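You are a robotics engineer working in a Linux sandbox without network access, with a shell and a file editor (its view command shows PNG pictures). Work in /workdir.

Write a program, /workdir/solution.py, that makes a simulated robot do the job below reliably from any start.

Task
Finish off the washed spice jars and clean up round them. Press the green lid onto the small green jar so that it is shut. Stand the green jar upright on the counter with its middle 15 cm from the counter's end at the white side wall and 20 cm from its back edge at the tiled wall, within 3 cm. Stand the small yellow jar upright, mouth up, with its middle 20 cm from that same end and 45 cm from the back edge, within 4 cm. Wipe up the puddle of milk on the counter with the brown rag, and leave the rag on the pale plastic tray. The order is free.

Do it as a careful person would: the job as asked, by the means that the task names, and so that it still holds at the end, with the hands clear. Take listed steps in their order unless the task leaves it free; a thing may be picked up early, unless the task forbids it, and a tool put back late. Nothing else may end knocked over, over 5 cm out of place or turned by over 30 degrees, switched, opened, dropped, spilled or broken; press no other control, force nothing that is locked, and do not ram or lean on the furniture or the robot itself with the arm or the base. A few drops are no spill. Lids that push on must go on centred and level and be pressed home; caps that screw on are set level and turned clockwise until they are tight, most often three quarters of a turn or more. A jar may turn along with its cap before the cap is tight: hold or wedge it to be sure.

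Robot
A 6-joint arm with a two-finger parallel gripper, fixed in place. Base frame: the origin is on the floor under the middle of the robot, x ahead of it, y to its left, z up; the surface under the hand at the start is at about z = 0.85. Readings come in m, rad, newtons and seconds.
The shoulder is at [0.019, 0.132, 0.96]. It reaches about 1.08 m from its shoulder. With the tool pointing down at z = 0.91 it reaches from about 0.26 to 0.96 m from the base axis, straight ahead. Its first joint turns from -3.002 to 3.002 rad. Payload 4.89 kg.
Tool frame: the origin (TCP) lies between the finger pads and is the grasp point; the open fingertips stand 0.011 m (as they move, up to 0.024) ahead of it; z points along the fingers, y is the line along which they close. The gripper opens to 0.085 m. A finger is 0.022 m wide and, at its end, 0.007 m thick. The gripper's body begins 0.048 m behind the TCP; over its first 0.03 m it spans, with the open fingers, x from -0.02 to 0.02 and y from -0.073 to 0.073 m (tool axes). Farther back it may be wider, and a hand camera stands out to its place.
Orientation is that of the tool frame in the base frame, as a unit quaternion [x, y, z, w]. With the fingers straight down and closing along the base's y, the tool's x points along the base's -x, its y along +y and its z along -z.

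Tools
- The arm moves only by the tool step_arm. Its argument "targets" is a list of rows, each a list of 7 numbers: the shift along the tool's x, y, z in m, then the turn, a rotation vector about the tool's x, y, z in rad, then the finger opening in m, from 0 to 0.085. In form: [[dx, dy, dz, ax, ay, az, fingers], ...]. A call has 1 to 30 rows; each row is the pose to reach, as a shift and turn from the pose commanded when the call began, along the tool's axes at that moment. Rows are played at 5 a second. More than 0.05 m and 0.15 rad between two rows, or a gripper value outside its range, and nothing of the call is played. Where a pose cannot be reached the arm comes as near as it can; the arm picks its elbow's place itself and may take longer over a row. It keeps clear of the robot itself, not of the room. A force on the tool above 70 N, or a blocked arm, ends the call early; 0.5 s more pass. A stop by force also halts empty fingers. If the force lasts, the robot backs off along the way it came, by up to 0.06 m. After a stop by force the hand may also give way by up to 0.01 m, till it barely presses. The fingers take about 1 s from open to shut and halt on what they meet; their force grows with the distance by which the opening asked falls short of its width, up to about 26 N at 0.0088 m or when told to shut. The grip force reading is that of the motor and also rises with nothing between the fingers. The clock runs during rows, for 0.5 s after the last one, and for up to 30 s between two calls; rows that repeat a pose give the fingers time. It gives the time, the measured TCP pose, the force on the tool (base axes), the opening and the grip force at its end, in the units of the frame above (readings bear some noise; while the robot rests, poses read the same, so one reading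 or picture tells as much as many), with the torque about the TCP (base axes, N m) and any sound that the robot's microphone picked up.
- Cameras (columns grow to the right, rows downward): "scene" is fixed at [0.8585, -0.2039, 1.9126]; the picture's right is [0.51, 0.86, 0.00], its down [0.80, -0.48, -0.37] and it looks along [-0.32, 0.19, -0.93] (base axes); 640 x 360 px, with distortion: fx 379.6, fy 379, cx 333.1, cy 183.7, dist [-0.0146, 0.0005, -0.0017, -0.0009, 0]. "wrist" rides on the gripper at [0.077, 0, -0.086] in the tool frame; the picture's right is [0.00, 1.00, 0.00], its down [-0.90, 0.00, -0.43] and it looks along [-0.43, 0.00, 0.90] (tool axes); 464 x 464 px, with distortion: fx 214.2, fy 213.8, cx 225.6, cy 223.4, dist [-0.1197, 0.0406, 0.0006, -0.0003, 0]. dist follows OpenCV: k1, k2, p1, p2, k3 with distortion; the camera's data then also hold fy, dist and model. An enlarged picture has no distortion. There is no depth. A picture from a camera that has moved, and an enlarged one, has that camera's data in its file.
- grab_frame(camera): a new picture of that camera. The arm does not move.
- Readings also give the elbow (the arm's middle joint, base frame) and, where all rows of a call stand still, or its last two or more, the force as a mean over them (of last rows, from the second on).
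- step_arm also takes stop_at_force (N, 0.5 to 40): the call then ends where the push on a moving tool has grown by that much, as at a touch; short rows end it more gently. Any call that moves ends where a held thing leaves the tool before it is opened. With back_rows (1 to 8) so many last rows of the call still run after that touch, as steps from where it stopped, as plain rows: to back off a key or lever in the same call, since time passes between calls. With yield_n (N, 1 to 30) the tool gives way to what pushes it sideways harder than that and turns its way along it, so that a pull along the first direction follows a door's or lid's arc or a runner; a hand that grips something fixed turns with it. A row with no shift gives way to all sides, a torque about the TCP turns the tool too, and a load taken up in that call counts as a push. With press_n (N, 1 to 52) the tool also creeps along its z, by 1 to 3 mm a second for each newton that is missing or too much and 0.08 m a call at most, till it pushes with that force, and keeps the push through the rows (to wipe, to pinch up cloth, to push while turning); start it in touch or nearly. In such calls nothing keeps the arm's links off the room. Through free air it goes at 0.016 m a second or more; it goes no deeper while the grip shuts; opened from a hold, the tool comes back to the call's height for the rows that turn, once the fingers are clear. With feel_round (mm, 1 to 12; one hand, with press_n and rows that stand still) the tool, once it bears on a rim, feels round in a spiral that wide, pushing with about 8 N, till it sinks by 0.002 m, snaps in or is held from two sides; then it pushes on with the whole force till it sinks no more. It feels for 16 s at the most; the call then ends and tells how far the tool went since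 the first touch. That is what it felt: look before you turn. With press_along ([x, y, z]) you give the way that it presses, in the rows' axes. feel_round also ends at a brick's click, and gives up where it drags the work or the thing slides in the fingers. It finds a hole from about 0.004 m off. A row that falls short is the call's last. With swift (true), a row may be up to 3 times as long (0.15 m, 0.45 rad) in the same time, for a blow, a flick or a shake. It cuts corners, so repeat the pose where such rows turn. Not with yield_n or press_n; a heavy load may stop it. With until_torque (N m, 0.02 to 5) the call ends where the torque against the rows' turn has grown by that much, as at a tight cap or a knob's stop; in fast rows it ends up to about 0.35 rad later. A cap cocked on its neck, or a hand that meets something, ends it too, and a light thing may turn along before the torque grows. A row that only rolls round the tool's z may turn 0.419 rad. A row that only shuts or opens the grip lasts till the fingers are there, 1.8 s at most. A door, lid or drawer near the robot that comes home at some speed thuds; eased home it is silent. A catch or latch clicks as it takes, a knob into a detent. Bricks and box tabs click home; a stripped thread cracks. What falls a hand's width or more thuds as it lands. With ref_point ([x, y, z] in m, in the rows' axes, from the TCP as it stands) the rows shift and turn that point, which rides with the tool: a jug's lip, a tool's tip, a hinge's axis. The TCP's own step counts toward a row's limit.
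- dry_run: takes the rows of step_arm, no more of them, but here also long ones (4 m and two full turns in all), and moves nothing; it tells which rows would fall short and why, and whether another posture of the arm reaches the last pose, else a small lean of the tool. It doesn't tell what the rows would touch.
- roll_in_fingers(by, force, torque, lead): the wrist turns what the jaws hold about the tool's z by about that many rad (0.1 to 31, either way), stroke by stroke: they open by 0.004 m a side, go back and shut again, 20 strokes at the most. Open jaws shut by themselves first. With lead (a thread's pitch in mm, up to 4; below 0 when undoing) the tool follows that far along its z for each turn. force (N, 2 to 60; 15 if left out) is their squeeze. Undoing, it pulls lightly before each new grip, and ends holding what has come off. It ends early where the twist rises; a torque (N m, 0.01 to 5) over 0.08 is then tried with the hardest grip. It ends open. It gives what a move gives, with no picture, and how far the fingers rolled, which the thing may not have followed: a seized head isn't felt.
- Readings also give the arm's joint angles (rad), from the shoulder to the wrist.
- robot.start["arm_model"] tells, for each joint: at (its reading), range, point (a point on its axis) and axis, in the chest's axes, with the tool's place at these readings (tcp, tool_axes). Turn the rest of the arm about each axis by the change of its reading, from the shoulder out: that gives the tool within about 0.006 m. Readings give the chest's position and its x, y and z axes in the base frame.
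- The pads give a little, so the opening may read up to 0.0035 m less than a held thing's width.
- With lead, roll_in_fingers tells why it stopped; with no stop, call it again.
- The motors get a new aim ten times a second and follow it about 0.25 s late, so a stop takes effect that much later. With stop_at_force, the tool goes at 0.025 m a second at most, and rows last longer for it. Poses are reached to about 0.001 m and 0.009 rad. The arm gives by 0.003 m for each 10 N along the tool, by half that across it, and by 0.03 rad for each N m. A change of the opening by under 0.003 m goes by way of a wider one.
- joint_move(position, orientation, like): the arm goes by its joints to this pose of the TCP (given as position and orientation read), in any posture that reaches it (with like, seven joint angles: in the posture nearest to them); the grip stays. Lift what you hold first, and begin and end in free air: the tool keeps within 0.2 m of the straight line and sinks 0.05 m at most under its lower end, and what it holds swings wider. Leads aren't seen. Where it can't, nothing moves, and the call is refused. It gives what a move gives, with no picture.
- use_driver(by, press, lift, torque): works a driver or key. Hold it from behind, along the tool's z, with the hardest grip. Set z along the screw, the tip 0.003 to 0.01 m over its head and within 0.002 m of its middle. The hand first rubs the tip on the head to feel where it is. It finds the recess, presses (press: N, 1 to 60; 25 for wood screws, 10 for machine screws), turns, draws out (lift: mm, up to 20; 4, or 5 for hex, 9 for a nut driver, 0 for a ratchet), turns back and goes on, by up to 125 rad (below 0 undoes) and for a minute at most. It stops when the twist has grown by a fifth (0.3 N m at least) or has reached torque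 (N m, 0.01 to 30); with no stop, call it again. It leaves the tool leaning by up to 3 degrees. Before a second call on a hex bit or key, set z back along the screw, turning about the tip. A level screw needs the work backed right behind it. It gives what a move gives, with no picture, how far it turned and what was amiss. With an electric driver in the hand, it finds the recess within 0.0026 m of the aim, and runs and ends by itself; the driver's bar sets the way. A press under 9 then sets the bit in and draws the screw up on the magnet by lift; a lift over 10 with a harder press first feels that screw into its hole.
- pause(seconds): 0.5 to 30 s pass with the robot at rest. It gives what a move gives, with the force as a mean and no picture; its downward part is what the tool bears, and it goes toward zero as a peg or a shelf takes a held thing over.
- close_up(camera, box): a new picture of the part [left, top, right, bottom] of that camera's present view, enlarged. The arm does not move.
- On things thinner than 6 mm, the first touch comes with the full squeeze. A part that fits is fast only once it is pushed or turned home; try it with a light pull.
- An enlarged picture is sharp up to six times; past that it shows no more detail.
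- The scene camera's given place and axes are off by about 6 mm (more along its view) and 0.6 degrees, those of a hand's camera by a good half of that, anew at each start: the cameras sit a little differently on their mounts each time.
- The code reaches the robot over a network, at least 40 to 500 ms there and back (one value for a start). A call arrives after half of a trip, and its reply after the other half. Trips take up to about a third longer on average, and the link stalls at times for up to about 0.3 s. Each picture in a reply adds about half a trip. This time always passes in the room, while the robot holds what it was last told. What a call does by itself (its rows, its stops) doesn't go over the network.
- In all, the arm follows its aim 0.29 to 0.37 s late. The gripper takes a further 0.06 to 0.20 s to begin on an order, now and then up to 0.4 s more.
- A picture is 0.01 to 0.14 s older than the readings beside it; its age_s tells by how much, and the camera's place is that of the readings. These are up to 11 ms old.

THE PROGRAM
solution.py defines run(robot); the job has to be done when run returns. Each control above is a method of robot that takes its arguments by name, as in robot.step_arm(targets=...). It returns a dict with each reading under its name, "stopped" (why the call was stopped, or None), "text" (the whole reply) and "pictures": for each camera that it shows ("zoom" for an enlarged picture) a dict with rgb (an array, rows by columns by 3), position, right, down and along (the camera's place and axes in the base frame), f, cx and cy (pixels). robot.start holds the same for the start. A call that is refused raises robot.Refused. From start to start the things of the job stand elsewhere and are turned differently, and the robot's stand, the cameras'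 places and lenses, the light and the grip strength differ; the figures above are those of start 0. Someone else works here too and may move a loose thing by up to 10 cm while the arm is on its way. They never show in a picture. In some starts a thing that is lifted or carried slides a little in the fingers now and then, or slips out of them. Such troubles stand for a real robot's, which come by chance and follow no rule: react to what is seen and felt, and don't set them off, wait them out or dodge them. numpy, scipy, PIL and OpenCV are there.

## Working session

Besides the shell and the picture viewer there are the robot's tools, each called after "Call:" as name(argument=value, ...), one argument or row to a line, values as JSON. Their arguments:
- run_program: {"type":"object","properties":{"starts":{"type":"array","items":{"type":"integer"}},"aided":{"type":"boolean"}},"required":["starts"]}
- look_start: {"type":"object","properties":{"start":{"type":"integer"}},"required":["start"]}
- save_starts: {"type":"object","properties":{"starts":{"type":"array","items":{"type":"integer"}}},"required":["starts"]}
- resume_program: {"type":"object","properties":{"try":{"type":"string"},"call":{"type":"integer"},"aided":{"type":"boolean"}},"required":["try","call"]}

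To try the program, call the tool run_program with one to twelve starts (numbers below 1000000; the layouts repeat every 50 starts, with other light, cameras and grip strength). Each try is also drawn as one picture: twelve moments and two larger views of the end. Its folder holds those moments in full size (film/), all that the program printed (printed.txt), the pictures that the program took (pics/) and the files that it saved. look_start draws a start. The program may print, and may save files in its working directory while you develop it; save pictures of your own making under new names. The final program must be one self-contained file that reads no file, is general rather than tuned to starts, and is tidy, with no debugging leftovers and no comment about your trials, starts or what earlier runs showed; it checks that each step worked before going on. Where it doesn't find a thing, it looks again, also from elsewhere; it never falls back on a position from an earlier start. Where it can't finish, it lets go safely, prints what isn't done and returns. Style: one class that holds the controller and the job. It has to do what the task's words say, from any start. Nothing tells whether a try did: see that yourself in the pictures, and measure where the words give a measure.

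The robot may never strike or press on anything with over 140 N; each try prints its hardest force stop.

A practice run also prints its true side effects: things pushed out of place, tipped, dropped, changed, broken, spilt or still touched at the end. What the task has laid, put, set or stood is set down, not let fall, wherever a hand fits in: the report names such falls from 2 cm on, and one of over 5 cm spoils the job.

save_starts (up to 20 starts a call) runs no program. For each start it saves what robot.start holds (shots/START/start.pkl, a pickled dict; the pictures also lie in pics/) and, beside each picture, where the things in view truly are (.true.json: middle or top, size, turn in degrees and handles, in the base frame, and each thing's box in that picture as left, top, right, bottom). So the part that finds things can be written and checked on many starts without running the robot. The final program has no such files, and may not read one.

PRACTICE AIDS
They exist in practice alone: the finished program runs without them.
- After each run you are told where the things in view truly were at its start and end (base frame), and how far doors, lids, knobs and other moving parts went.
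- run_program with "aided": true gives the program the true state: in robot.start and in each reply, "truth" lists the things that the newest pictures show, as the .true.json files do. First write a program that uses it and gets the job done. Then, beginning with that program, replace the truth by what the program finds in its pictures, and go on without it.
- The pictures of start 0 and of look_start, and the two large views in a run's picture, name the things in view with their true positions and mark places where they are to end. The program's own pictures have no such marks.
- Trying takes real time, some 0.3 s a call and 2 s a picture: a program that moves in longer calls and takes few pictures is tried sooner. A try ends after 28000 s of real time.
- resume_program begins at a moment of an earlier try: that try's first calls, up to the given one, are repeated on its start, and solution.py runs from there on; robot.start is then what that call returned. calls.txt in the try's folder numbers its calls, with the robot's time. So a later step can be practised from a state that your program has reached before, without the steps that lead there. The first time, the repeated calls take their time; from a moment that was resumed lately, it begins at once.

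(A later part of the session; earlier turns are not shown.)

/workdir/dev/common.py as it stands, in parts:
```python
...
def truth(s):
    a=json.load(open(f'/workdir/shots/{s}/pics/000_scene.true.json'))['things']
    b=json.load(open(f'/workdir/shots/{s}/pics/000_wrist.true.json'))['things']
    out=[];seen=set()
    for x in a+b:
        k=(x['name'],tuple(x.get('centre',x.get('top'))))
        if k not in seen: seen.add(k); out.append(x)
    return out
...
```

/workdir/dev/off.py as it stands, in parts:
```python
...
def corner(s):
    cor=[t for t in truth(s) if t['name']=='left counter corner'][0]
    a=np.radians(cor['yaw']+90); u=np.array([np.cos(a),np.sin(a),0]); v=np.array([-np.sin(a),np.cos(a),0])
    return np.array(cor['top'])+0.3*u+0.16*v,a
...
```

```bash
cd /workdir; cat src/20_vision.py src/25_things.py
```

```text
    # ------------------------------------------------------------------ pictures

    def make_view(self, picture, camera):
        """A picture with its camera model, its colours and the pixels that the robot leaves free."""
        rgb = np.log(cv2.GaussianBlur(picture["rgb"].astype(np.float32), (0, 0), 0.8) + 6)
        red, green, blue = rgb.transpose(2, 0, 1)
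        view = Record(
            camera=camera, size=rgb.shape[1::-1], origin=np.array(picture["position"], float),
            axes=np.column_stack([picture[name] for name in ("right", "down", "along")]),
            matrix=np.array([[picture["f"], 0, picture["cx"]],
                             [0, picture.get("fy", picture["f"]), picture["cy"]], [0, 0, 1.0]]),
            dist=np.array(picture.get("dist", np.zeros(5)), float),
            raw=np.dstack([rgb.mean(2), red - blue, green - (red + blue) / 2]))
        columns, rows = np.meshgrid(*(np.linspace(0, n - 1, n // 3) for n in view.size))
        origin, rays = self.rays(view, np.column_stack([columns.ravel(), rows.ravel()]))
        centres, radii = self.body_balls(self.pose[None], self.reading["grip_width"], self.load)[:2]
        offsets = centres[0] - origin
        apart = np.linalg.norm(offsets, axis=1) > radii + 0.025
        along = np.maximum(rays @ offsets[apart].T, 0)
        hidden = ((offsets[apart] ** 2).sum(1) - along ** 2 < radii[apart] ** 2).any(1)
        view.free = cv2.resize((~hidden).reshape(rows.shape).astype(np.float32), view.size)
        return view

    def snap(self, camera="wrist"):
        return self.make_view(self.robot.grab_frame(camera=camera)["pictures"][camera], camera)

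    def enlarge(self, view, point, half):
        """A close-up of what the view's camera shows within half metres of the point."""
        around = point + half * np.array([[a, b, 0] for a in (-1, 1) for b in (-1, 1)]) @ view.axes.T
        pixels = self.project(view, around)
        low = np.maximum(pixels.min(0), 0).astype(int)
        high = np.minimum(pixels.max(0), view.size).astype(int)
        if (high - low).min() < 24:
            return view
        reply = self.robot.close_up(camera=view.camera, box=[*low.tolist(), *high.tolist()])
        return self.make_view(reply["pictures"]["zoom"], view.camera)

    def colours(self, view):
        return view.raw - self.white[view.camera]

    def camera_frame(self, view):
        error = self.mount[view.camera]
        return view.origin + view.axes @ error[:3], view.axes @ cv2.Rodrigues(error[3:])[0]

    def project(self, view, points):
        origin, axes = self.camera_frame(view)
        local = (points - origin) @ axes
        depth = np.maximum(local[..., 2], 1e-3)
        x, y = local[..., 0] / depth, local[..., 1] / depth
        k1, k2, p1, p2, k3 = view.dist
        r2 = np.minimum(x * x + y * y, 4.0)
        gain = 1 + r2 * (k1 + r2 * (k2 + r2 * k3))
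        bent = np.stack([x * gain + 2 * p1 * x * y + p2 * (r2 + 2 * x * x),
                         y * gain + p1 * (r2 + 2 * y * y) + 2 * p2 * x * y], -1)
        pixels = bent * view.matrix.diagonal()[:2] + view.matrix[:2, 2]
        return np.clip(np.where(r2[..., None] < 4.0, pixels, -1e4), -1e4, 1e4)

    def rays(self, view, pixels):
        origin, axes = self.camera_frame(view)
        flat = cv2.undistortPointsIter(np.array(pixels, float)[:, None], view.matrix, view.dist,
                                       None, None, (cv2.TERM_CRITERIA_COUNT, 12, 0))[:, 0]
        rays = np.column_stack([flat, np.ones(len(flat))]) @ axes.T
        return origin, rays / np.linalg.norm(rays, axis=1, keepdims=True)

    def on_counter(self, view, pixels):
        origin, rays = self.rays(view, pixels)
        return (origin + rays * (COUNTER - origin[2]) / rays[:, 2:])[:, :2]

    @staticmethod
    def grid(middle, half, cell, height):
        """A level square of points; its rows run along x and its columns along y."""
        steps = np.arange(-half, half + cell / 2, cell)
        x, y = np.meshgrid(middle[0] + steps, middle[1] + steps, indexing="ij")
        return np.dstack([x, y, np.full_like(x, height)])

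    def sample(self, view, image, points):
        """The image's values at a grid of points, and which of them the view really shows."""
        pixels = self.project(view, points).astype(np.float32)
        seen = cv2.remap(view.free, pixels, None, cv2.INTER_LINEAR) > 0.99
        return cv2.remap(image, pixels, None, cv2.INTER_LINEAR, borderMode=cv2.BORDER_REPLICATE), seen

    @staticmethod
    def ramp(values, zero, one):
        return np.clip((values - zero) / (one - zero), 0, 1).astype(np.float32)

    # ------------------------------------------------------------------ the room

    def find_counter(self, views):
        """Find the dark counter's corner between the two pale walls, and its depth."""
        cell = 0.004
        points = self.grid((0.65, -0.1), 0.9, cell, COUNTER)
        slopes, count = 0, 1e-6
        for view in views:
            wall, seen = self.sample(view, view.raw[..., 0] - 4 * view.raw[..., 2], points)
            seen = ndimage.binary_erosion(seen, iterations=3)
            slope = np.dstack(np.gradient(cv2.GaussianBlur(wall, (0, 0), 1.2)))
            slopes, count = slopes + slope * seen[..., None], count + seen[..., None]
        slopes = (slopes / count).astype(np.float32)
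        middle = (len(points) - 1) / 2

        def best_corner(angle):
            turn = self.level_axes(angle)[:2, :2]
            warp = cv2.getRotationMatrix2D((middle, middle), -np.degrees(angle), 1)
            steps = cv2.warpAffine(slopes, warp, slopes.shape[:2]) @ turn
            steps = steps / (0.08 + np.abs(steps))
            score = steps[..., 0].cumsum(1) + steps[..., 1].cumsum(0)
            robot = middle - points.mean((0, 1))[:2] @ turn / cell
            score[:int(robot[0] + 0.6 / cell)] = 0
            score[:, :max(int(robot[1] + 0.15 / cell), 0)] = 0
            row, column = np.unravel_index(score.argmax(), score.shape)
            front = steps[:row - int(0.4 / cell), :column, 0].sum(1).argmin()
            corner = points.mean((0, 1))[:2] + turn @ (np.array([row, column]) - middle) * cell
            return Record(score=score[row, column] * cell, angle=angle, depth=(row - front) * cell,
                          corner=np.append(corner, COUNTER), axes=self.level_axes(angle))

        best = Record(angle=0.0)
        for span, step in ((66, 2.0), (2, 0.25)):
            angles = best.angle + np.radians(np.arange(-span, span + step / 2, step))
            best = max(map(best_corner, angles), key=lambda found: found.score)
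        self.counter = best

    def counter_point(self, from_back, from_side, height=0.0):
        return self.counter.corner + self.counter.axes @ [-from_back, -from_side, height]

    def wall_distances(self, points):
        """Distances of points from the counter's back edge and from its end at the side wall."""
        local = (self.counter.corner - points) @ self.counter.axes
        return local[..., 0], local[..., 1]

    def inside_counter(self, points, border=0.0):
        back, side = self.wall_distances(points)
        return (back > border) & (back < self.counter.depth - border) & (side > border)

    def balance_white(self, views):
        """Take the tray, the largest bright patch of the counter, as each camera's white."""
        points = self.grid((0.65, -0.1), 0.7, 0.005, COUNTER + TRAY_FLOOR)
        for camera in {view.camera for view in views}:
            patches = []
            for view in (view for view in views if view.camera == camera):
                colours, seen = self.sample(view, view.raw, points)
                seen &= self.inside_counter(points, 0.03)
                if seen.any():
                    light = np.where(seen, colours[..., 0] - np.percentile(colours[seen, 0], 25), 0)
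                    floor = ndimage.minimum_filter(light, 21)
                    row, column = np.unravel_index(floor.argmax(), floor.shape)
                    patch = colours[max(row - 10, 0):row + 11, max(column - 10, 0):column + 11]
                    patches.append((floor.max(), np.median(patch, (0, 1))))
            if patches:
                white = max(patches, key=lambda patch: patch[0])[1]
                self.white[camera] = white * np.float32([0, 1, 1])

    def calibrate(self, views):
        """Correct both cameras' mounts so that all views agree on the counter's pattern."""
        cell = 0.002
        points = self.grid(self.counter_point(0.45, 0.55), 0.65, cell, COUNTER)
        tops = []
        for view in views:
            colours, seen = self.sample(view, self.colours(view), points)
            light = colours[..., 0]
            marble = (seen & self.inside_counter(points, 0.01) & (np.abs(colours[..., 2]) < 0.09)
                      & ~self.over_tray(points, 0.025))
            detail = cv2.GaussianBlur(light, (0, 0), 1.2) - cv2.GaussianBlur(light, (0, 0), 6)
            detail /= np.sqrt(cv2.GaussianBlur(detail ** 2, (0, 0), 10)) + 0.01
            marble = cv2.erode(cv2.medianBlur(marble.astype(np.uint8), 5), np.ones((19, 19)))
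            tops.append((np.clip(128 + 45 * detail, 0, 255).astype(np.uint8), marble))

        def pixels(view, cells):
            return self.project(view, points[0, 0] + np.pad(cells[:, 0, ::-1] * cell, ((0, 0), (0, 1))))

        pairs = []
        flow = dict(winSize=(25, 25), maxLevel=2)
        for i, (first, first_ok) in enumerate(tops):
            for j, (second, second_ok) in enumerate(tops[:i]):
                marks = cv2.goodFeaturesToTrack(first, 150, 0.05, 10, mask=first_ok & second_ok,
                                                blockSize=15)
                if marks is None:
                    continue
                there, ok, misfit = cv2.calcOpticalFlowPyrLK(first, second, marks, None, **flow)
                good = (ok[:, 0] == 1) & (misfit[:, 0] < 18)
                if good.sum() >= 8:
                    pairs.append((views[i], pixels(views[i], marks[good]),
                                  views[j], pixels(views[j], there[good])))
        if not pairs:
            return
        spread = np.tile(np.repeat([0.005, 0.008], 3), 2)

        def gaps(errors):
            self.mount = {"wrist": errors[:6], "scene": errors[6:]}
            apart = [self.on_counter(a, at_a) - self.on_counter(b, at_b) for a, at_a, b, at_b in pairs]
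            return np.concatenate([np.vstack(apart).ravel() / 0.0007, errors / spread])

        gaps(optimize.least_squares(gaps, np.zeros(12), x_scale=spread, loss="soft_l1").x)

    def find_tray(self, views):
        """Fit a rectangle to the pale tray's rim."""
        cell = 0.004
        points = self.grid((0.65, -0.1), 0.7, cell, COUNTER + TRAY_RIM)
        votes, count = 0, 1e-6
        for view in views:
            colours, seen = self.sample(view, self.colours(view), points)
            seen &= self.inside_counter(points, 0.01)
            if seen.any():
                light, warm, green = cv2.GaussianBlur(colours, (0, 0), 1).transpose(2, 0, 1)
                pale = (light > np.percentile(light[seen], 25) + 0.5) & (green - 0.2 * warm > -0.025)
                votes, count = votes + (pale & (np.abs(warm) < 0.12) & seen), count + seen
        patch = self.largest_patch(ndimage.binary_opening(votes / count > 0.5, iterations=4))
        if patch.sum() * cell ** 2 > 0.04:
            middle, size, degrees = cv2.minAreaRect(points[patch][:, :2].astype(np.float32))
            self.tray = Record(centre=np.array([*middle, COUNTER]), half=np.array(size) / 2 + cell / 2,
                               axes=self.level_axes(np.radians(degrees)))

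    @staticmethod
    def largest_patch(mask):
        labels, number = ndimage.label(mask)
        return labels == (np.bincount(labels.ravel())[1:].argmax() + 1 if number else -1)

    def outside_tray(self, points):
        """How far points lie outside the tray's outer edge; below zero over the tray."""
        if self.tray is None:
            return np.ones(np.shape(points)[:-1])
        beyond = np.abs(((points - self.tray.centre) @ self.tray.axes)[..., :2]) - self.tray.half
        return np.linalg.norm(np.maximum(beyond, 0), axis=-1) + np.minimum(beyond.max(-1), 0)

    def over_tray(self, points, border=0.0):
        return self.outside_tray(points) < border

    def floor_under(self, point):
        return COUNTER + TRAY_FLOOR * float(self.over_tray(point))

    # ------------------------------------------------------------------ the things

    def likeness(self, view, kind):
        """How much each pixel has the colour of that kind of thing, from 0 to 1."""
        light, warm, green = cv2.GaussianBlur(self.colours(view), (0, 0), 1).transpose(2, 0, 1)
        mint, ramp = green - 0.2 * warm, self.ramp
        if kind == "green lid":
            return ramp(green, 0.2, 0.35) * ramp(warm, 0.45, 0.3)
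        if kind == "green jar":
            like = ramp(mint, -0.025, 0.02) * ramp(warm, 0.3, 0.18) * ramp(warm, -0.2, -0.1)
            like[cv2.dilate((green > 0.2).astype(np.uint8), np.ones((7, 7))) > 0] = 0
            if self.tray is not None:
                signs = np.array([[1, 1, 0], [1, -1, 0], [-1, -1, 0], [-1, 1, 0]])
                ends = self.tray.centre + (signs * np.append(self.tray.half, 0)) @ self.tray.axes.T
                rim = np.linspace(ends, np.roll(ends, 1, 0), 12).reshape(-1, 3) + TRAY_RIM * UP
                pixels = self.project(view, rim)
                pixels = pixels[pixels[:, 0] > -9999].astype(np.int32)
                if len(pixels):
                    cv2.fillConvexPoly(like, cv2.convexHull(pixels), 0)
            return like
        if kind == "yellow jar":
            like = ramp(warm, 0.15, 0.3) * ramp(mint, -0.03, 0.005)
            like[cv2.dilate((warm > 0.62).astype(np.uint8), np.ones((7, 7))) > 0] = 0
            return like
        if kind == "rag":
            return ramp(warm, 0.36, 0.46) * ramp(mint, 0.0, -0.025)
        if kind == "milk":
            dark = np.percentile(light[view.free > 0.5], 25)
            return ramp(light - dark, 0.35, 0.65) * ramp(warm, 0.16, 0.08) * ramp(green, -0.015, -0.035)
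        return np.maximum.reduce([ramp(warm, -0.2, -0.35), ramp(green, -0.085, -0.12),
                                  ramp(warm, 0.6, 0.7) * ramp(mint, -0.01, 0.02)])

    def spots(self, kind, views, height, radius, least):
        """Places, best first, where the views show a patch of that colour and size."""
        cell = 0.004
        points = self.grid(self.counter_point(0.42, 0.62), 0.66, cell, height)
        total, count = 0, 1e-6
        for view in views:
            like, seen = self.sample(view, self.likeness(view, kind), points)
            seen &= self.inside_counter(points, -0.02)
            total, count = total + like * seen, count + seen
        like, seen = (total / count).astype(np.float32), (count > 0.5).astype(np.float32)
        offsets = np.hypot(*np.mgrid[-25:26, -25:26]) * cell / radius
        means = []
        for shape in (offsets < 0.9, (offsets > 1.4) & (offsets < 1.9)):
            kernel = (shape / shape.sum()).astype(np.float32)
            means.append(cv2.filter2D(like, -1, kernel) / np.maximum(cv2.filter2D(seen, -1, kernel), 0.7))
        score = ndimage.gaussian_filter(means[0] - 0.7 * means[1], 1) * self.inside_counter(points)
        peaks = (score == ndimage.maximum_filter(score, int(3 * radius / cell))) & (score > least)
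        order = np.argsort(-score[peaks])
        return [Record(centre=centre, score=value)
                for centre, value in zip(points[peaks][order], score[peaks][order])]

    def outline(self, view, rings, centre, axis):
        """Pixels along the outline of a round thing, and the outward normals there."""
        first = np.cross(axis, UP) if abs(axis[2]) < 0.9 else np.cross(axis, [1.0, 0, 0])
        first /= np.linalg.norm(first)
        angles = np.linspace(0, 2 * np.pi, 48, endpoint=False)[:, None]
        circle = np.cos(angles) * first + np.sin(angles) * np.cross(axis, first)
        points = np.vstack([centre + height * axis + radius * circle for height, radius in rings])
        hull = cv2.convexHull(self.project(view, points).astype(np.float32))[:, 0]
        hull = np.vstack([hull, hull[:1]])
        run = np.append(0, np.linalg.norm(np.diff(hull, axis=0), axis=1).cumsum())
        stations = np.linspace(0, run[-1], 120, endpoint=False)
        pixels = np.column_stack([np.interp(stations, run, hull[:, k]) for k in (0, 1)])
        tangents = np.roll(pixels, -1, 0) - np.roll(pixels, 1, 0)
        normals = tangents[:, ::-1] * [1, -1] / (np.linalg.norm(tangents, axis=1, keepdims=True) + 1e-9)
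        return pixels, normals

    def edge_maps(self, view, kind, point):
        """Slopes of a tone in which the thing stands out, from coarse to fine, with the free mask."""
        light, warm, green = self.colours(view).transpose(2, 0, 1)
        if kind == "green lid":
            tone = np.clip(green, 0.1, 0.45) * 3
        elif kind == "green jar":
            tone = light + 4 * green - 0.8 * warm
        else:
            tone = 2 * warm + 4 * green + 0.6 * light * (not self.over_tray(point, 0.03))
        metre = view.matrix[0, 0] / np.linalg.norm(point - view.origin)
        maps = []
        for blur in (0.004, 0.0016, 0.0006):
            sigma = max(blur * metre, 1.0)
            slope = np.gradient(cv2.GaussianBlur(tone, (0, 0), sigma))
            maps.append((blur, np.dstack([slope[1] * sigma, slope[0] * sigma, view.free])))
        return maps

    def outline_score(self, view, edges, rings, centre, axis):
        """How well the picture shows that outline: near 0 for not at all, toward 1 for sharply."""
        pixels, normals = self.outline(view, rings, centre, axis)
        values = np.column_stack([ndimage.map_coordinates(edges[..., k], pixels.T[::-1], order=1)
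                                  for k in range(3)])
        steps = -(values[:, :2] * normals).sum(1)
        return (values[:, 2] * steps / (0.06 + np.abs(steps))).sum() / max(values[:, 2].sum(), 50)

    def fit_outline(self, view, maps, rings, centre, axis):
        """Shift the thing along the counter, and turn it if it lies, till its outline fits."""
        turns = abs(axis[2]) < 0.99

        def placed(change):
            turned = self.level_axes(change[2] / 0.03) @ axis if turns else axis
            return centre + [change[0], change[1], 0], turned

        change = np.zeros(3 if turns else 2)
        for blur, edges in maps:
            result = optimize.minimize(
                lambda trial: -self.outline_score(view, edges, rings, *placed(trial)), change,
                method="Nelder-Mead",
                options=dict(initial_simplex=change + blur * np.eye(len(change) + 1, len(change)),
                             xatol=blur / 12, fatol=0.003))
            change = result.x
        centre, axis = placed(change)
        return Record(centre=centre, axis=axis, score=-result.fun)

    def fit_thing(self, view, kind, point):
        """The way of resting near the point that explains the picture best."""
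        maps = self.edge_maps(view, kind, point)
        floor = self.floor_under(point)
        if kind == "green lid":
            rings, rests = LID, [(floor + LID_HALF, UP), (floor + JAR_HALF + LID_SEAT, UP)]
        else:
            rings, rests = JAR, [(floor + JAR_HALF, UP), (floor + JAR_HALF, -UP)]
            rests += [(floor + JAR_RADIUS, self.level_axes(angle) @ [0.9993, 0, 0.037])
                      for angle in np.arange(12) * np.pi / 6]
        origin = self.camera_frame(view)[0]
        fits = [self.fit_outline(view, maps, rings, origin + (point - origin)
                                 * (height - origin[2]) / (point[2] - origin[2]), axis)
                for height, axis in rests]
        self.debug_fits = fits
        return max(fits, key=lambda fit: fit.score)
```

```bash
cd /workdir; cat dev/off.py dev/lib0.py dev/common.py dev/t3.py; cat solution.py | head -150
```

```text
import sys,glob,time; sys.path.insert(0,'/workdir/dev')
from common import *
import importlib.util
np.set_printoptions(precision=4, suppress=True, linewidth=200)
src=''.join(open(f).read() for f in sorted(glob.glob('/workdir/src/*.py')))
open('/tmp/sol.py','w').write(src)
spec=importlib.util.spec_from_file_location('sol','/tmp/sol.py'); sol=importlib.util.module_from_spec(spec); spec.loader.exec_module(sol)
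from types import SimpleNamespace as NS
S12=[0,1,3,7,10,14,17,20,22,26,29,45]
def job(s):
    st=load(s); return sol.JarJob(NS(start=st))
def corner(s):
    cor=[t for t in truth(s) if t['name']=='left counter corner'][0]
    a=np.radians(cor['yaw']+90); u=np.array([np.cos(a),np.sin(a),0]); v=np.array([-np.sin(a),np.cos(a),0])
    return np.array(cor['top'])+0.3*u+0.16*v,a
def logviews(j,s):
    d=pickle.load(open(f'/workdir/runs/011_start{s}/log.pkl','rb')); V={}
    for tag,pic,tr,p,R,w in d['log']:
        yaw=np.arctan2(-R[0,1],R[1,1]); lean=np.arctan2(R[:2,2]@[np.cos(yaw),np.sin(yaw)],-R[2,2])
        j.pose=np.array([*p,yaw,lean]); V[tag]=j.make_view(pic,'scene' if tag=='S' else 'wrist'); V[tag].rgb=pic['rgb']; V[tag].truth=tr
    return V
import numpy as np, cv2
from scipy.spatial.transform import Rotation as Rot
np.set_printoptions(precision=4, suppress=True, linewidth=200)
UP=np.array([0,0,1.0])
def tool(yaw=0.0, lean=0.0):
    """yaw: heading of -x tool (away from camera); lean>0: tip swings toward heading (camera goes under)."""
    base=np.array([[-1,0,0],[0,1,0],[0,0,-1.0]])
    return Rot.from_rotvec([0,0,yaw]).as_matrix()@Rot.from_rotvec([0,-lean,0]).as_matrix()@base
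class X:
    def __init__(s,robot):
        s.r=robot; s.take(robot.start); s.open=0.085; s.truth=robot.start.get('truth')
    def take(s,r):
        if 'position' in r:
            s.last=r; s.p=np.array(r['position']); s.R=Rot.from_quat(r['orientation']).as_matrix()
        if 'truth' in r: s.truth=r['truth']
        return r
    def say(s,tag,r=None):
        r=r or s.last
        extra=[l for l in r['text'].split('\n') if l.split(':')[0] not in ('clock','position','orientation','ft_force','wrist_torque','grip_width','gripper_force','joint angles','elbow','chest position','chest axes',"joints allow a turn about the tool's z of")]
        print(tag,'t',r['clock'],'p',r['position'],'F',r['ft_force'],'T',r['wrist_torque'],'w',r['grip_width'],'g',r['gripper_force'],'stop',r['stopped'],extra)
    def go(s,p,R=None,w=None,v=0.03,a=0.1,hold=1,**kw):
        R=s.R if R is None else R
        if w is not None: s.open=w
        p=np.array(p,float)
        while True:
            d=s.R.T@(p-s.p); rv=Rot.from_matrix(s.R.T@R).as_rotvec()
            n=max(1,int(np.ceil(max(np.linalg.norm(d)/v,np.linalg.norm(rv)/a))))
            m=min(n,28)
            rows=[[*(d*k/n),*(rv*k/n),s.open] for k in range(1,m+1)]
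            if m==n: rows+=[rows[-1]]*hold
            r=s.take(s.r.step_arm(targets=[[float(x) for x in q] for q in rows],**kw))
            if m==n or r['stopped']: return r
    def grip(s,w,n=2,**kw):
        s.open=w
        return s.take(s.r.step_arm(targets=[[0,0,0,0,0,0,w]]*n,**kw))
    def pic(s,c):
        r=s.take(s.r.grab_frame(camera=c)); return r['pictures'][c]
    def zoom(s,c,P,half,pic=None):
        p=pic or (s.r.start['pictures']['scene'] if c=='scene' and 'scene' in s.r.start.get('pictures',{}) else s.pic(c))
        d=np.array(P)-p['position']; z=d@p['along']
        x,y=d@p['right']/z,d@p['down']/z; r2=x*x+y*y; g=1+p['dist'][0]*r2+p['dist'][1]*r2*r2
        u,v=p['f']*x*g+p['cx'],p['f']*y*g+p['cy']; h=half*p['f']/z
        H,W=p['rgb'].shape[:2]; hw=h*W/H
        box=[int(max(0,u-hw)),int(max(0,v-h)),int(min(W,u+hw)),int(min(H,v+h))]
        return s.take(s.r.close_up(camera=c,box=box))['pictures']['zoom']
    def show(s,*names):
        for t in s.truth or []:
            if t['name'] in names: print('   ',{k:v for k,v in t.items() if k not in('size','box')})
import pickle, numpy as np, cv2, json
def load(s): return pickle.load(open(f'/workdir/shots/{s}/start.pkl','rb'))
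def truth(s):
    a=json.load(open(f'/workdir/shots/{s}/pics/000_scene.true.json'))['things']
    b=json.load(open(f'/workdir/shots/{s}/pics/000_wrist.true.json'))['things']
    out=[];seen=set()
    for x in a+b:
        k=(x['name'],tuple(x.get('centre',x.get('top'))))
        if k not in seen: seen.add(k); out.append(x)
    return out
def loadpic(path):
    p=json.load(open(path.replace('.png','.json')))
    p={k:(np.array(v) if isinstance(v,list) else v) for k,v in p.items()}
    p['rgb']=cv2.imread(path)[...,::-1].copy()
    return p
def proj(p,P):
    d=np.asarray(P,float)-p['position']
    z=d@p['along']; x=d@p['right']/z; y=d@p['down']/z
    k1,k2,p1,p2,k3=p.get('dist',[0]*5) if p.get('dist') is not None else [0]*5
    r2=x*x+y*y; g=1+k1*r2+k2*r2**2+k3*r2**3
    xd=x*g+2*p1*x*y+p2*(r2+2*x*x); yd=y*g+p1*(r2+2*y*y)+2*p2*x*y
    u=p['f']*xd+p['cx']; v=p.get('fy',p['f'])*yd+p['cy']
    u=np.where(z>0.01,u,-1e4)
    return np.stack([u,v],-1)
def ortho(p,z=0.85,xr=(0.15,1.25),yr=(-0.9,0.55),res=0.002):
    xs=np.arange(xr[1],xr[0],-res); ys=np.arange(yr[1],yr[0],-res)
    X,Y=np.meshgrid(xs,ys,indexing='ij')
    uv=proj(p,np.stack([X,Y,np.full_like(X,z)],-1)).astype(np.float32)
    return cv2.remap(p['rgb'],uv[...,0],uv[...,1],cv2.INTER_CUBIC)
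from off import *
def cal(s):
    j=job(s); j.counter,j.tray,j.mount,j.white=pickle.load(open(f'/tmp/cal{s}.pkl','rb')); return j,logviews(j,s)
def tr(s,j):
    t=truth(s); C,a=corner(s); u=np.array([np.cos(a),np.sin(a),0]); v=np.array([-np.sin(a),np.cos(a),0])
    g=np.array([x for x in t if x['name']=='spice jar'][0]['centre']); y=np.array([x for x in t if x['name']=='spice jar' and x['tilt']>5][0]['centre'])
    lid=y-0.313*u+0.1635*v; lid[2]=0.865
    return {'green jar':g,'yellow jar':y,'green lid':lid,'rag':np.array([x for x in t if x['name']=='rag'][0]['centre']),'milk':C-0.595*u-0.869*v},a
P={'green jar':(0.882,0.029),'yellow jar':(0.882,0.029),'green lid':(0.86,0.03),'rag':(0.862,0.04),'milk':(0.85,0.04)}
Z={'green jar':'jar','yellow jar':'yel','green lid':'lid','rag':'rag','milk':'pud'}
if __name__=='__main__':
  for s in S12:
    j,V=cal(s); T,a=tr(s,j); line='%2d'%s
    for k,(h,r) in P.items():
        line+=' |'+k[:1]+k[-3:]
        for views in ([V[x] for x in 'ABDCS'],[V['S']],[V[Z[k]]]):
            sp=j.spots(k,views,h,r,0.0)
            good=[p for p in sp if np.linalg.norm((p.centre-T[k])[:2])<0.03]; bad=[p for p in sp if np.linalg.norm((p.centre-T[k])[:2])>=0.03]
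            line+=' %2d/%-2d'%(99*good[0].score if good else 0,99*bad[0].score if bad else 0)
    print(line)
  for s in S12:
    j,V=cal(s); T,a=tr(s,j); line='%2d'%s; t=time.time()
    for k in ('green jar','yellow jar','green lid'):
        sp=j.spots(k,[V[Z[k]]],*P[k],0.0)[0]
        f=j.fit_thing(V[Z[k]+'_zoom'],k,sp.centre)
        other=max([g.score for g in j.debug_fits if g.axis@f.axis<0.9 or abs(g.centre[2]-f.centre[2])>0.02])
        line+=' | %s e0 %s e %s z %.3f az %.0f/%.0f sc %.2f/%.2f'%(k[0]+k[-3:],((sp.centre-T[k])[:2]*1000).round(),((f.centre-T[k])[:2]*1000).round(1),f.centre[2],np.degrees(np.arctan2(f.axis[1],f.axis[0])-a),f.axis[2],f.score,other)
    print(line,'%.1fs'%(time.time()-t), [np.round(p.centre[:2],2).tolist()+[round(p.score,2)] for p in j.spots('other',[V[x] for x in 'ABDCS'],0.89,0.03,0.15)] if s<2 else '')
import numpy as np, cv2
from scipy.spatial.transform import Rotation as Rot
np.set_printoptions(precision=4, suppress=True, linewidth=200)
UP=np.array([0,0,1.0])
def tool(yaw=0.0, lean=0.0):
    """yaw: heading of -x tool (away from camera); lean>0: tip swings toward heading (camera goes under)."""
    base=np.array([[-1,0,0],[0,1,0],[0,0,-1.0]])
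    return Rot.from_rotvec([0,0,yaw]).as_matrix()@Rot.from_rotvec([0,-lean,0]).as_matrix()@base
class X:
    def __init__(s,robot):
        s.r=robot; s.take(robot.start); s.open=0.085; s.truth=robot.start.get('truth')
    def take(s,r):
        if 'position' in r:
            s.last=r; s.p=np.array(r['position']); s.R=Rot.from_quat(r['orientation']).as_matrix()
        if 'truth' in r: s.truth=r['truth']
        return r
    def say(s,tag,r=None):
        r=r or s.last
        extra=[l for l in r['text'].split('\n') if l.split(':')[0] not in ('clock','position','orientation','ft_force','wrist_torque','grip_width','gripper_force','joint angles','elbow','chest position','chest axes',"joints allow a turn about the tool's z of")]
        print(tag,'t',r['clock'],'p',r['position'],'F',r['ft_force'],'T',r['wrist_torque'],'w',r['grip_width'],'g',r['gripper_force'],'stop',r['stopped'],extra)
    def go(s,p,R=None,w=None,v=0.03,a=0.1,hold=1,**kw):
        R=s.R if R is None else R
        if w is not None: s.open=w
        p=np.array(p,float)
        while True:
            d=s.R.T@(p-s.p); rv=Rot.from_matrix(s.R.T@R).as_rotvec()
            n=max(1,int(np.ceil(max(np.linalg.norm(d)/v,np.linalg.norm(rv)/a))))
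            m=min(n,28)
            rows=[[*(d*k/n),*(rv*k/n),s.open] for k in range(1,m+1)]
            if m==n: rows+=[rows[-1]]*hold
            r=s.take(s.r.step_arm(targets=[[float(x) for x in q] for q in rows],**kw))
            if m==n or r['stopped']: return r
    def grip(s,w,n=2,**kw):
        s.open=w
        return s.take(s.r.step_arm(targets=[[0,0,0,0,0,0,w]]*n,**kw))
    def pic(s,c):
        r=s.take(s.r.grab_frame(camera=c)); return r['pictures'][c]
    def zoom(s,c,P,half,pic=None):
        p=pic or (s.r.start['pictures']['scene'] if c=='scene' and 'scene' in s.r.start.get('pictures',{}) else s.pic(c))
        d=np.array(P)-p['position']; z=d@p['along']
        x,y=d@p['right']/z,d@p['down']/z; r2=x*x+y*y; g=1+p['dist'][0]*r2+p['dist'][1]*r2*r2
        u,v=p['f']*x*g+p['cx'],p['f']*y*g+p['cy']; h=half*p['f']/z
        H,W=p['rgb'].shape[:2]; hw=h*W/H
        box=[int(max(0,u-hw)),int(max(0,v-h)),int(min(W,u+hw)),int(min(H,v+h))]
        return s.take(s.r.close_up(camera=c,box=box))['pictures']['zoom']
    def show(s,*names):
        for t in s.truth or []:
            if t['name'] in names: print('   ',{k:v for k,v in t.items() if k not in('size','box')})
import pickle
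def run(robot):
    x=X(robot); log=[]
    def keep(tag,r,c):
        log.append((tag,r['pictures'][c],r.get('truth'),x.p.copy(),x.R.copy(),x.last['grip_width']))
    def shot(tag,c='wrist'):
        r=robot.grab_frame(camera=c); keep(tag,r,c); x.take(r); return r['pictures'][c]
    T=robot.start['truth']
    cor=[t for t in T if t['name']=='left counter corner'][0]
    a=np.radians(cor['yaw']+90); u=np.array([np.cos(a),np.sin(a),0]); v=np.array([-np.sin(a),np.cos(a),0])
    C=np.array(cor['top'])+0.3*u+0.16*v
    def at(b,s,z): return C-b*u-s*v+[0,0,z]
    x.go([0.45,-0.12,1.22],tool(0,0),v=0.045,a=0.14,hold=2); shot('A')
    x.go(at(0.42,0.42,0.36),tool(a+0.5,0.3),v=0.045,a=0.14,hold=2); shot('B')
    x.go(at(0.58,0.33,0.28),tool(a+1.4,0.0),v=0.045,a=0.14,hold=2); shot('D')
    x.go(at(0.55,0.60,0.32),tool(a,0.0),v=0.045,a=0.14,hold=0)
    x.go(at(0.50,0.72,0.32),tool(a-1.2,0.0),v=0.045,a=0.14,hold=2); shot('C')
    x.go([0.25,-0.35,1.2],tool(-0.8,0),v=0.045,a=0.14); shot('S','scene')
    T=[t for e in log for t in e[2]]+T
    jars=[t for t in robot.start['truth'] if t['name']=='spice jar']
    g=np.array(jars[0]['centre']); y=np.array([t for t in T if t['name']=='spice jar' and t['tilt']>5][0]['centre'])
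    rag=np.array([t for t in T if t['name']=='rag'][0]['centre'])
    lid=y-0.313*u+0.1635*v; lid[2]=0.865
    pud=at(0.595,0.869,0)
    for tag,P,half in (('pud',pud,0.13),('rag',rag,0.10),('yel',y,0.07),('lid',lid,0.06),('jar',g,0.06)):
        q=P.copy(); q[2]=1.0
        side=(C-q)@v
        if side<0.17: q-=(0.17-side)*v
        d=q[:2]-[0.06,0]; n=np.linalg.norm(d)
        if n>0.8: q[:2]-=d*(n-0.8)/n
        if tag=='pud': q+=0.07*u; q[2]=1.03
        x.go(q,tool(a,0),v=0.045,a=0.14,hold=2); p=shot(tag)
        z=x.zoom('wrist',P,half,pic=p); log.append((tag+'_zoom',z,x.truth,x.p.copy(),x.R.copy(),0.085))
    x.go([0.45,-0.12,1.15],v=0.045)
    pickle.dump(dict(log=log,C=C,a=a,start=robot.start['pictures']),open('log.pkl','wb'))
```

View /workdir/start0/pics/000_scene.png

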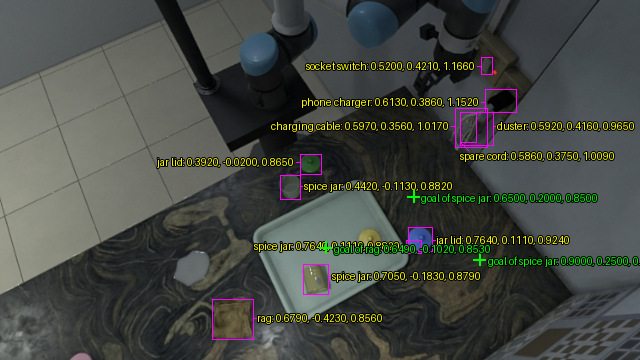

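```bash
cd /workdir/dev; cat > lay.py <<'E'
from off import *
def layout(s):
    t=truth(s); C,a=corner(s); u=np.array([np.cos(a),np.sin(a),0]); v=np.array([-np.sin(a),np.cos(a),0])
    g=np.array([x for x in t if x['name']=='spice jar'][0]['centre'])
    ys=[x for x in t if x['name']=='spice jar' and x['tilt']>5]
    y=np.array(ys[0]['centre'])
    lid=y-0.313*u+0.1635*v; lid[2]=0.865
    tray=y-0.056*u+0.082*v; tray[2]=0.85
    return NS(C=C,a=a,u=u,v=v,g=g,y=y,lid=lid,tray=tray,blue=tray+0.115*u+0.213*v,rag=C-0.421*u-0.823*v,pud=C-0.595*u-0.869*v)
if __name__=='__main__':
  for s in range(50):
    L=layout(s); bs=lambda p:np.array([(L.C-p)@L.u,(L.C-p)@L.v]).round(2)
    print(s,'a%.0f'%np.degrees(L.a),'C',L.C[:2].round(2),'g',L.g[:2].round(2),bs(L.g),'lid',bs(L.lid),'y',L.y[:2].round(2),'tray',bs(L.tray),'blue',bs(L.blue))
E
python3 lay.py; python3 -c "
from common import *
for t in truth(0): print({k:v for k,v in t.items() if k!='box'})"
```

```text
0 a0 C [1.1 0.4] g [ 0.44 -0.11] [0.66 0.51] lid [0.71 0.42] y [ 0.7  -0.18] tray [0.45 0.5 ] blue [0.34 0.29]
1 a0 C [1.15 0.4 ] g [0.53 0.15] [0.62 0.25] lid [0.61 0.42] y [ 0.85 -0.18] tray [0.36 0.5 ] blue [0.24 0.29]
2 a0 C [1.1 0.4] g [0.59 0.13] [0.51 0.27] lid [0.52 0.42] y [ 0.89 -0.18] tray [0.27 0.5 ] blue [0.15 0.29]
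3 a0 C [1.05 0.4 ] g [0.34 0.24] [0.71 0.16] lid [0.77 0.42] y [ 0.59 -0.18] tray [0.51 0.5 ] blue [0.4  0.29]
4 a0 C [1.15 0.4 ] g [0.55 0.28] [0.6  0.12] lid [0.74 0.42] y [ 0.72 -0.18] tray [0.48 0.5 ] blue [0.37 0.29]
5 a0 C [1.1 0.4] g [0.53 0.18] [0.57 0.22] lid [0.59 0.42] y [ 0.82 -0.18] tray [0.34 0.5 ] blue [0.22 0.29]
6 a0 C [1.15 0.4 ] g [0.61 0.27] [0.54 0.13] lid [0.71 0.42] y [ 0.75 -0.18] tray [0.46 0.5 ] blue [0.34 0.29]
7 a0 C [1.1 0.4] g [0.74 0.16] [0.37 0.24] lid [0.52 0.42] y [ 0.9  -0.18] tray [0.26 0.5 ] blue [0.15 0.29]
8 a0 C [1.1 0.4] g [0.59 0.22] [0.51 0.18] lid [0.7  0.42] y [ 0.72 -0.18] tray [0.44 0.5 ] blue [0.32 0.29]
9 a0 C [1.1  0.35] g [0.77 0.12] [0.33 0.23] lid [0.56 0.42] y [ 0.85 -0.23] tray [0.3 0.5] blue [0.19 0.29]
10 a0 C [1.05 0.35] g [0.46 0.06] [0.59 0.29] lid [0.65 0.46] y [ 0.71 -0.27] tray [0.39 0.54] blue [0.28 0.33]
11 a0 C [1.1 0.4] g [0.34 0.19] [0.76 0.21] lid [0.78 0.42] y [ 0.64 -0.18] tray [0.52 0.5 ] blue [0.41 0.29]
12 a0 C [1.1  0.35] g [0.53 0.1 ] [0.57 0.25] lid [0.59 0.42] y [ 0.83 -0.23] tray [0.33 0.5 ] blue [0.21 0.29]
13 a0 C [1.05 0.4 ] g [0.62 0.29] [0.43 0.11] lid [0.65 0.39] y [ 0.71 -0.15] tray [0.39 0.47] blue [0.28 0.26]
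14 a0 C [1.1  0.35] g [0.73 0.13] [0.37 0.22] lid [0.52 0.42] y [ 0.89 -0.23] tray [0.27 0.5 ] blue [0.15 0.29]
15 a0 C [1.1  0.45] g [0.48 0.25] [0.62 0.2 ] lid [0.69 0.42] y [ 0.73 -0.13] tray [0.43 0.5 ] blue [0.31 0.29]
16 a0 C [1.15 0.35] g [0.77 0.25] [0.38 0.1 ] lid [0.65 0.37] y [ 0.81 -0.18] tray [0.39 0.45] blue [0.28 0.24]
17 a0 C [1.1 0.4] g [0.66 0.3 ] [0.44 0.1 ] lid [0.65 0.36] y [ 0.76 -0.13] tray [0.39 0.44] blue [0.28 0.23]
18 a0 C [1.1  0.35] g [0.64 0.18] [0.46 0.17] lid [0.72 0.42] y [ 0.69 -0.23] tray [0.47 0.5 ] blue [0.35 0.29]
19 a0 C [1.15 0.4 ] g [0.8  0.21] [0.35 0.19] lid [0.55 0.42] y [ 0.91 -0.18] tray [0.3 0.5] blue [0.18 0.29]
20 a0 C [1.15 0.35] g [0.9  0.23] [0.25 0.12] lid [0.52 0.42] y [ 0.94 -0.23] tray [0.27 0.5 ] blue [0.15 0.29]
21 a0 C [1.1  0.45] g [0.73 0.34] [0.37 0.11] lid [0.57 0.42] y [ 0.84 -0.13] tray [0.31 0.5 ] blue [0.2  0.29]
22 a-45 C [ 1.2  -0.35] g [0.53 0.03] [0.75 0.21] lid [0.77 0.42] y [ 0.46 -0.44] tray [0.52 0.5 ] blue [0.4  0.29]
23 a0 C [1.1  0.35] g [0.57 0.11] [0.53 0.24] lid [0.6  0.42] y [ 0.82 -0.23] tray [0.34 0.5 ] blue [0.23 0.29]
24 a0 C [1.05 0.35] g [0.41 0.09] [0.64 0.26] lid [0.65 0.36] y [ 0.71 -0.18] tray [0.39 0.45] blue [0.28 0.23]
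25 a0 C [1.15 0.4 ] g [0.72 0.22] [0.43 0.18] lid [0.57 0.42] y [ 0.89 -0.18] tray [0.31 0.5 ] blue [0.2  0.29]
26 a0 C [1.05 0.4 ] g [0.54 0.21] [0.52 0.19] lid [0.78 0.42] y [ 0.59 -0.18] tray [0.52 0.5 ] blue [0.4  0.29]
27 a0 C [1.05 0.4 ] g [0.56 0.16] [0.49 0.24] lid [0.53 0.42] y [ 0.84 -0.18] tray [0.27 0.5 ] blue [0.15 0.29]
28 a0 C [1.1 0.4] g [0.72 0.19] [0.38 0.21] lid [0.59 0.42] y [ 0.82 -0.18] tray [0.33 0.5 ] blue [0.22 0.29]
29 a0 C [1.05 0.4 ] g [0.27 0.1 ] [0.78 0.3 ] lid [0.77 0.42] y [ 0.59 -0.18] tray [0.52 0.5 ] blue [0.4  0.29]
30 a0 C [1.05 0.4 ] g [0.38 0.2 ] [0.67 0.2 ] lid [0.74 0.42] y [ 0.62 -0.18] tray [0.49 0.5 ] blue [0.37 0.29]
31 a0 C [1.15 0.4 ] g [0.65 0.15] [0.5  0.25] lid [0.76 0.42] y [ 0.7  -0.18] tray [0.5 0.5] blue [0.39 0.29]
32 a0 C [1.1  0.45] g [0.79 0.33] [0.31 0.12] lid [0.55 0.42] y [ 0.86 -0.13] tray [0.29 0.5 ] blue [0.18 0.29]
33 a0 C [1.1 0.4] g [0.73 0.21] [0.37 0.19] lid [0.54 0.42] y [ 0.87 -0.18] tray [0.28 0.5 ] blue [0.17 0.29]
34 a0 C [1.1 0.4] g [0.48 0.23] [0.62 0.17] lid [0.75 0.42] y [ 0.66 -0.18] tray [0.49 0.5 ] blue [0.38 0.29]
35 a0 C [1.1 0.4] g [0.59 0.21] [0.51 0.19] lid [0.7  0.42] y [ 0.72 -0.18] tray [0.44 0.5 ] blue [0.32 0.29]
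36 a0 C [1.1 0.4] g [0.71 0.2 ] [0.39 0.2 ] lid [0.53 0.42] y [ 0.88 -0.18] tray [0.28 0.5 ] blue [0.16 0.29]
37 a0 C [1.05 0.4 ] g [0.62 0.22] [0.43 0.18] lid [0.57 0.42] y [ 0.79 -0.18] tray [0.32 0.5 ] blue [0.2  0.29]
38 a0 C [1.1 0.4] g [0.67 0.27] [0.43 0.13] lid [0.65 0.45] y [ 0.76 -0.21] tray [0.39 0.53] blue [0.28 0.32]
39 a0 C [1.1 0.4] g [0.82 0.26] [0.28 0.14] lid [0.57 0.42] y [ 0.84 -0.18] tray [0.31 0.5 ] blue [0.2  0.29]
40 a0 C [1.15 0.45] g [0.66 0.16] [0.49 0.29] lid [0.65 0.47] y [ 0.81 -0.18] tray [0.39 0.55] blue [0.28 0.34]
41 a0 C [1.05 0.4 ] g [0.41 0.11] [0.64 0.29] lid [0.68 0.42] y [ 0.68 -0.18] tray [0.43 0.5 ] blue [0.31 0.29]
42 a0 C [1.1 0.4] g [0.43 0.17] [0.67 0.23] lid [0.68 0.42] y [ 0.74 -0.18] tray [0.42 0.5 ] blue [0.31 0.29]
43 a0 C [1.1 0.4] g [0.56 0.19] [0.54 0.21] lid [0.72 0.42] y [ 0.7  -0.18] tray [0.46 0.5 ] blue [0.35 0.29]
44 a0 C [1.05 0.35] g [0.5  0.12] [0.55 0.23] lid [0.57 0.42] y [ 0.79 -0.23] tray [0.32 0.5 ] blue [0.2  0.29]
45 a0 C [1.15 0.45] g [0.7  0.35] [0.45 0.1 ] lid [0.65 0.38] y [ 0.81 -0.09] tray [0.39 0.46] blue [0.28 0.24]
46 a0 C [1.15 0.4 ] g [0.74 0.17] [0.41 0.23] lid [0.68 0.42] y [ 0.78 -0.18] tray [0.42 0.5 ] blue [0.31 0.29]
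47 a0 C [1.15 0.4 ] g [0.82 0.3 ] [0.33 0.1 ] lid [0.56 0.42] y [ 0.91 -0.18] tray [0.3 0.5] blue [0.18 0.29]
48 a0 C [1.15 0.4 ] g [0.85 0.16] [0.3  0.24] lid [0.57 0.42] y [ 0.9  -0.18] tray [0.31 0.5 ] blue [0.19 0.29]
49 a0 C [1.15 0.4 ] g [0.55 0.1 ] [0.6 0.3] lid [0.6  0.42] y [ 0.87 -0.18] tray [0.34 0.5 ] blue [0.22 0.29]
{'name': 'spice jar', 'centre': [0.442, -0.113, 0.882], 'size': [0.057, 0.057, 0.064], 'yaw': -43.0, 'tilt': 0, 'foot_top_z': [0.85, 0.914]}
{'name': 'left counter corner', 'top': [0.8, 0.24, 0.85], 'size': [0.27, 0.44], 'yaw': -90.0}
{'name': 'spice jar', 'centre': [0.705, -0.183, 0.879], 'size': [0.057, 0.057, 0.064], 'yaw': -106.0, 'tilt': 88, 'foot_top_z': [0.846, 0.913]}
{'name': 'rag', 'centre': [0.679, -0.423, 0.856], 'corners': [[0.745, -0.394, 0.852], [0.669, -0.359, 0.868], [0.619, -0.441, 0.857], [0.695, -0.483, 0.854]], 'top_z': 0.872}
{'name': 'plastic tray', 'top': [0.649, -0.102, 0.853], 'size': [0.31, 0.236], 'yaw': -93.0}
{'name': 'socket switch', 'centre': [0.52, 0.421, 1.166], 'handles': [[0.52, 0.414, 1.177]], 'moves': 'turns', 'axis': [1.0, 0.0, 0.0], 'pivot': [0.52, 0.422, 1.166], 'now': 8.0, 'shut_open': [-8.0, 8.0]}
{'name': 'counter lamp switch', 'centre': [0.47, 0.421, 1.166], 'handles': [[0.47, 0.414, 1.177]], 'moves': 'turns', 'axis': [1.0, 0.0, 0.0], 'pivot': [0.47, 0.422, 1.166], 'now': 8.0, 'shut_open': [-8.0, 8.0]}
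{'name': 'phone charger', 'centre': [0.613, 0.386, 1.152], 'size': [0.023, 0.036, 0.071], 'yaw': 89.0, 'tilt': 90, 'foot_top_z': [1.14, 1.163]}
{'name': 'mains plug', 'centre': [0.598, 0.4, 1.103], 'size': [0.026, 0.034, 0.044], 'yaw': 78.0, 'tilt': 90, 'foot_top_z': [1.09, 1.116]}
{'name': 'charging cable', 'centre': [0.597, 0.356, 1.017], 'corners': [[0.615, 0.352, 0.981], [0.571, 0.365, 1.037], [0.57, 0.364, 0.985], [0.611, 0.339, 1.131]], 'top_z': 1.152}
{'name': 'spare cord', 'centre': [0.586, 0.375, 1.009], 'corners': [[0.613, 0.373, 0.988], [0.556, 0.386, 0.999], [0.556, 0.386, 0.999], [0.609, 0.367, 1.0]], 'top_z': 1.062}
{'name': 'duster', 'centre': [0.592, 0.416, 0.965], 'corners': [[0.598, 0.377, 0.965], [0.594, 0.456, 0.913], [0.59, 0.455, 0.938], [0.584, 0.384, 1.014]], 'top_z': 1.027}
{'name': 'jar lid', 'centre': [0.764, 0.111, 0.924], 'size': [0.064, 0.064, 0.03], 'yaw': -90.0, 'tilt': 0, 'foot_top_z': [0.909, 0.938]}
{'name': 'spice jar', 'centre': [0.764, 0.111, 0.882], 'size': [0.057, 0.057, 0.064], 'yaw': -90.0, 'tilt': 0, 'foot_top_z': [0.85, 0.914]}
{'name': 'jar lid', 'centre': [0.392, -0.02, 0.865], 'size': [0.064, 0.064, 0.03], 'yaw': -90.0, 'tilt': 0, 'foot_top_z': [0.85, 0.88]}
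```

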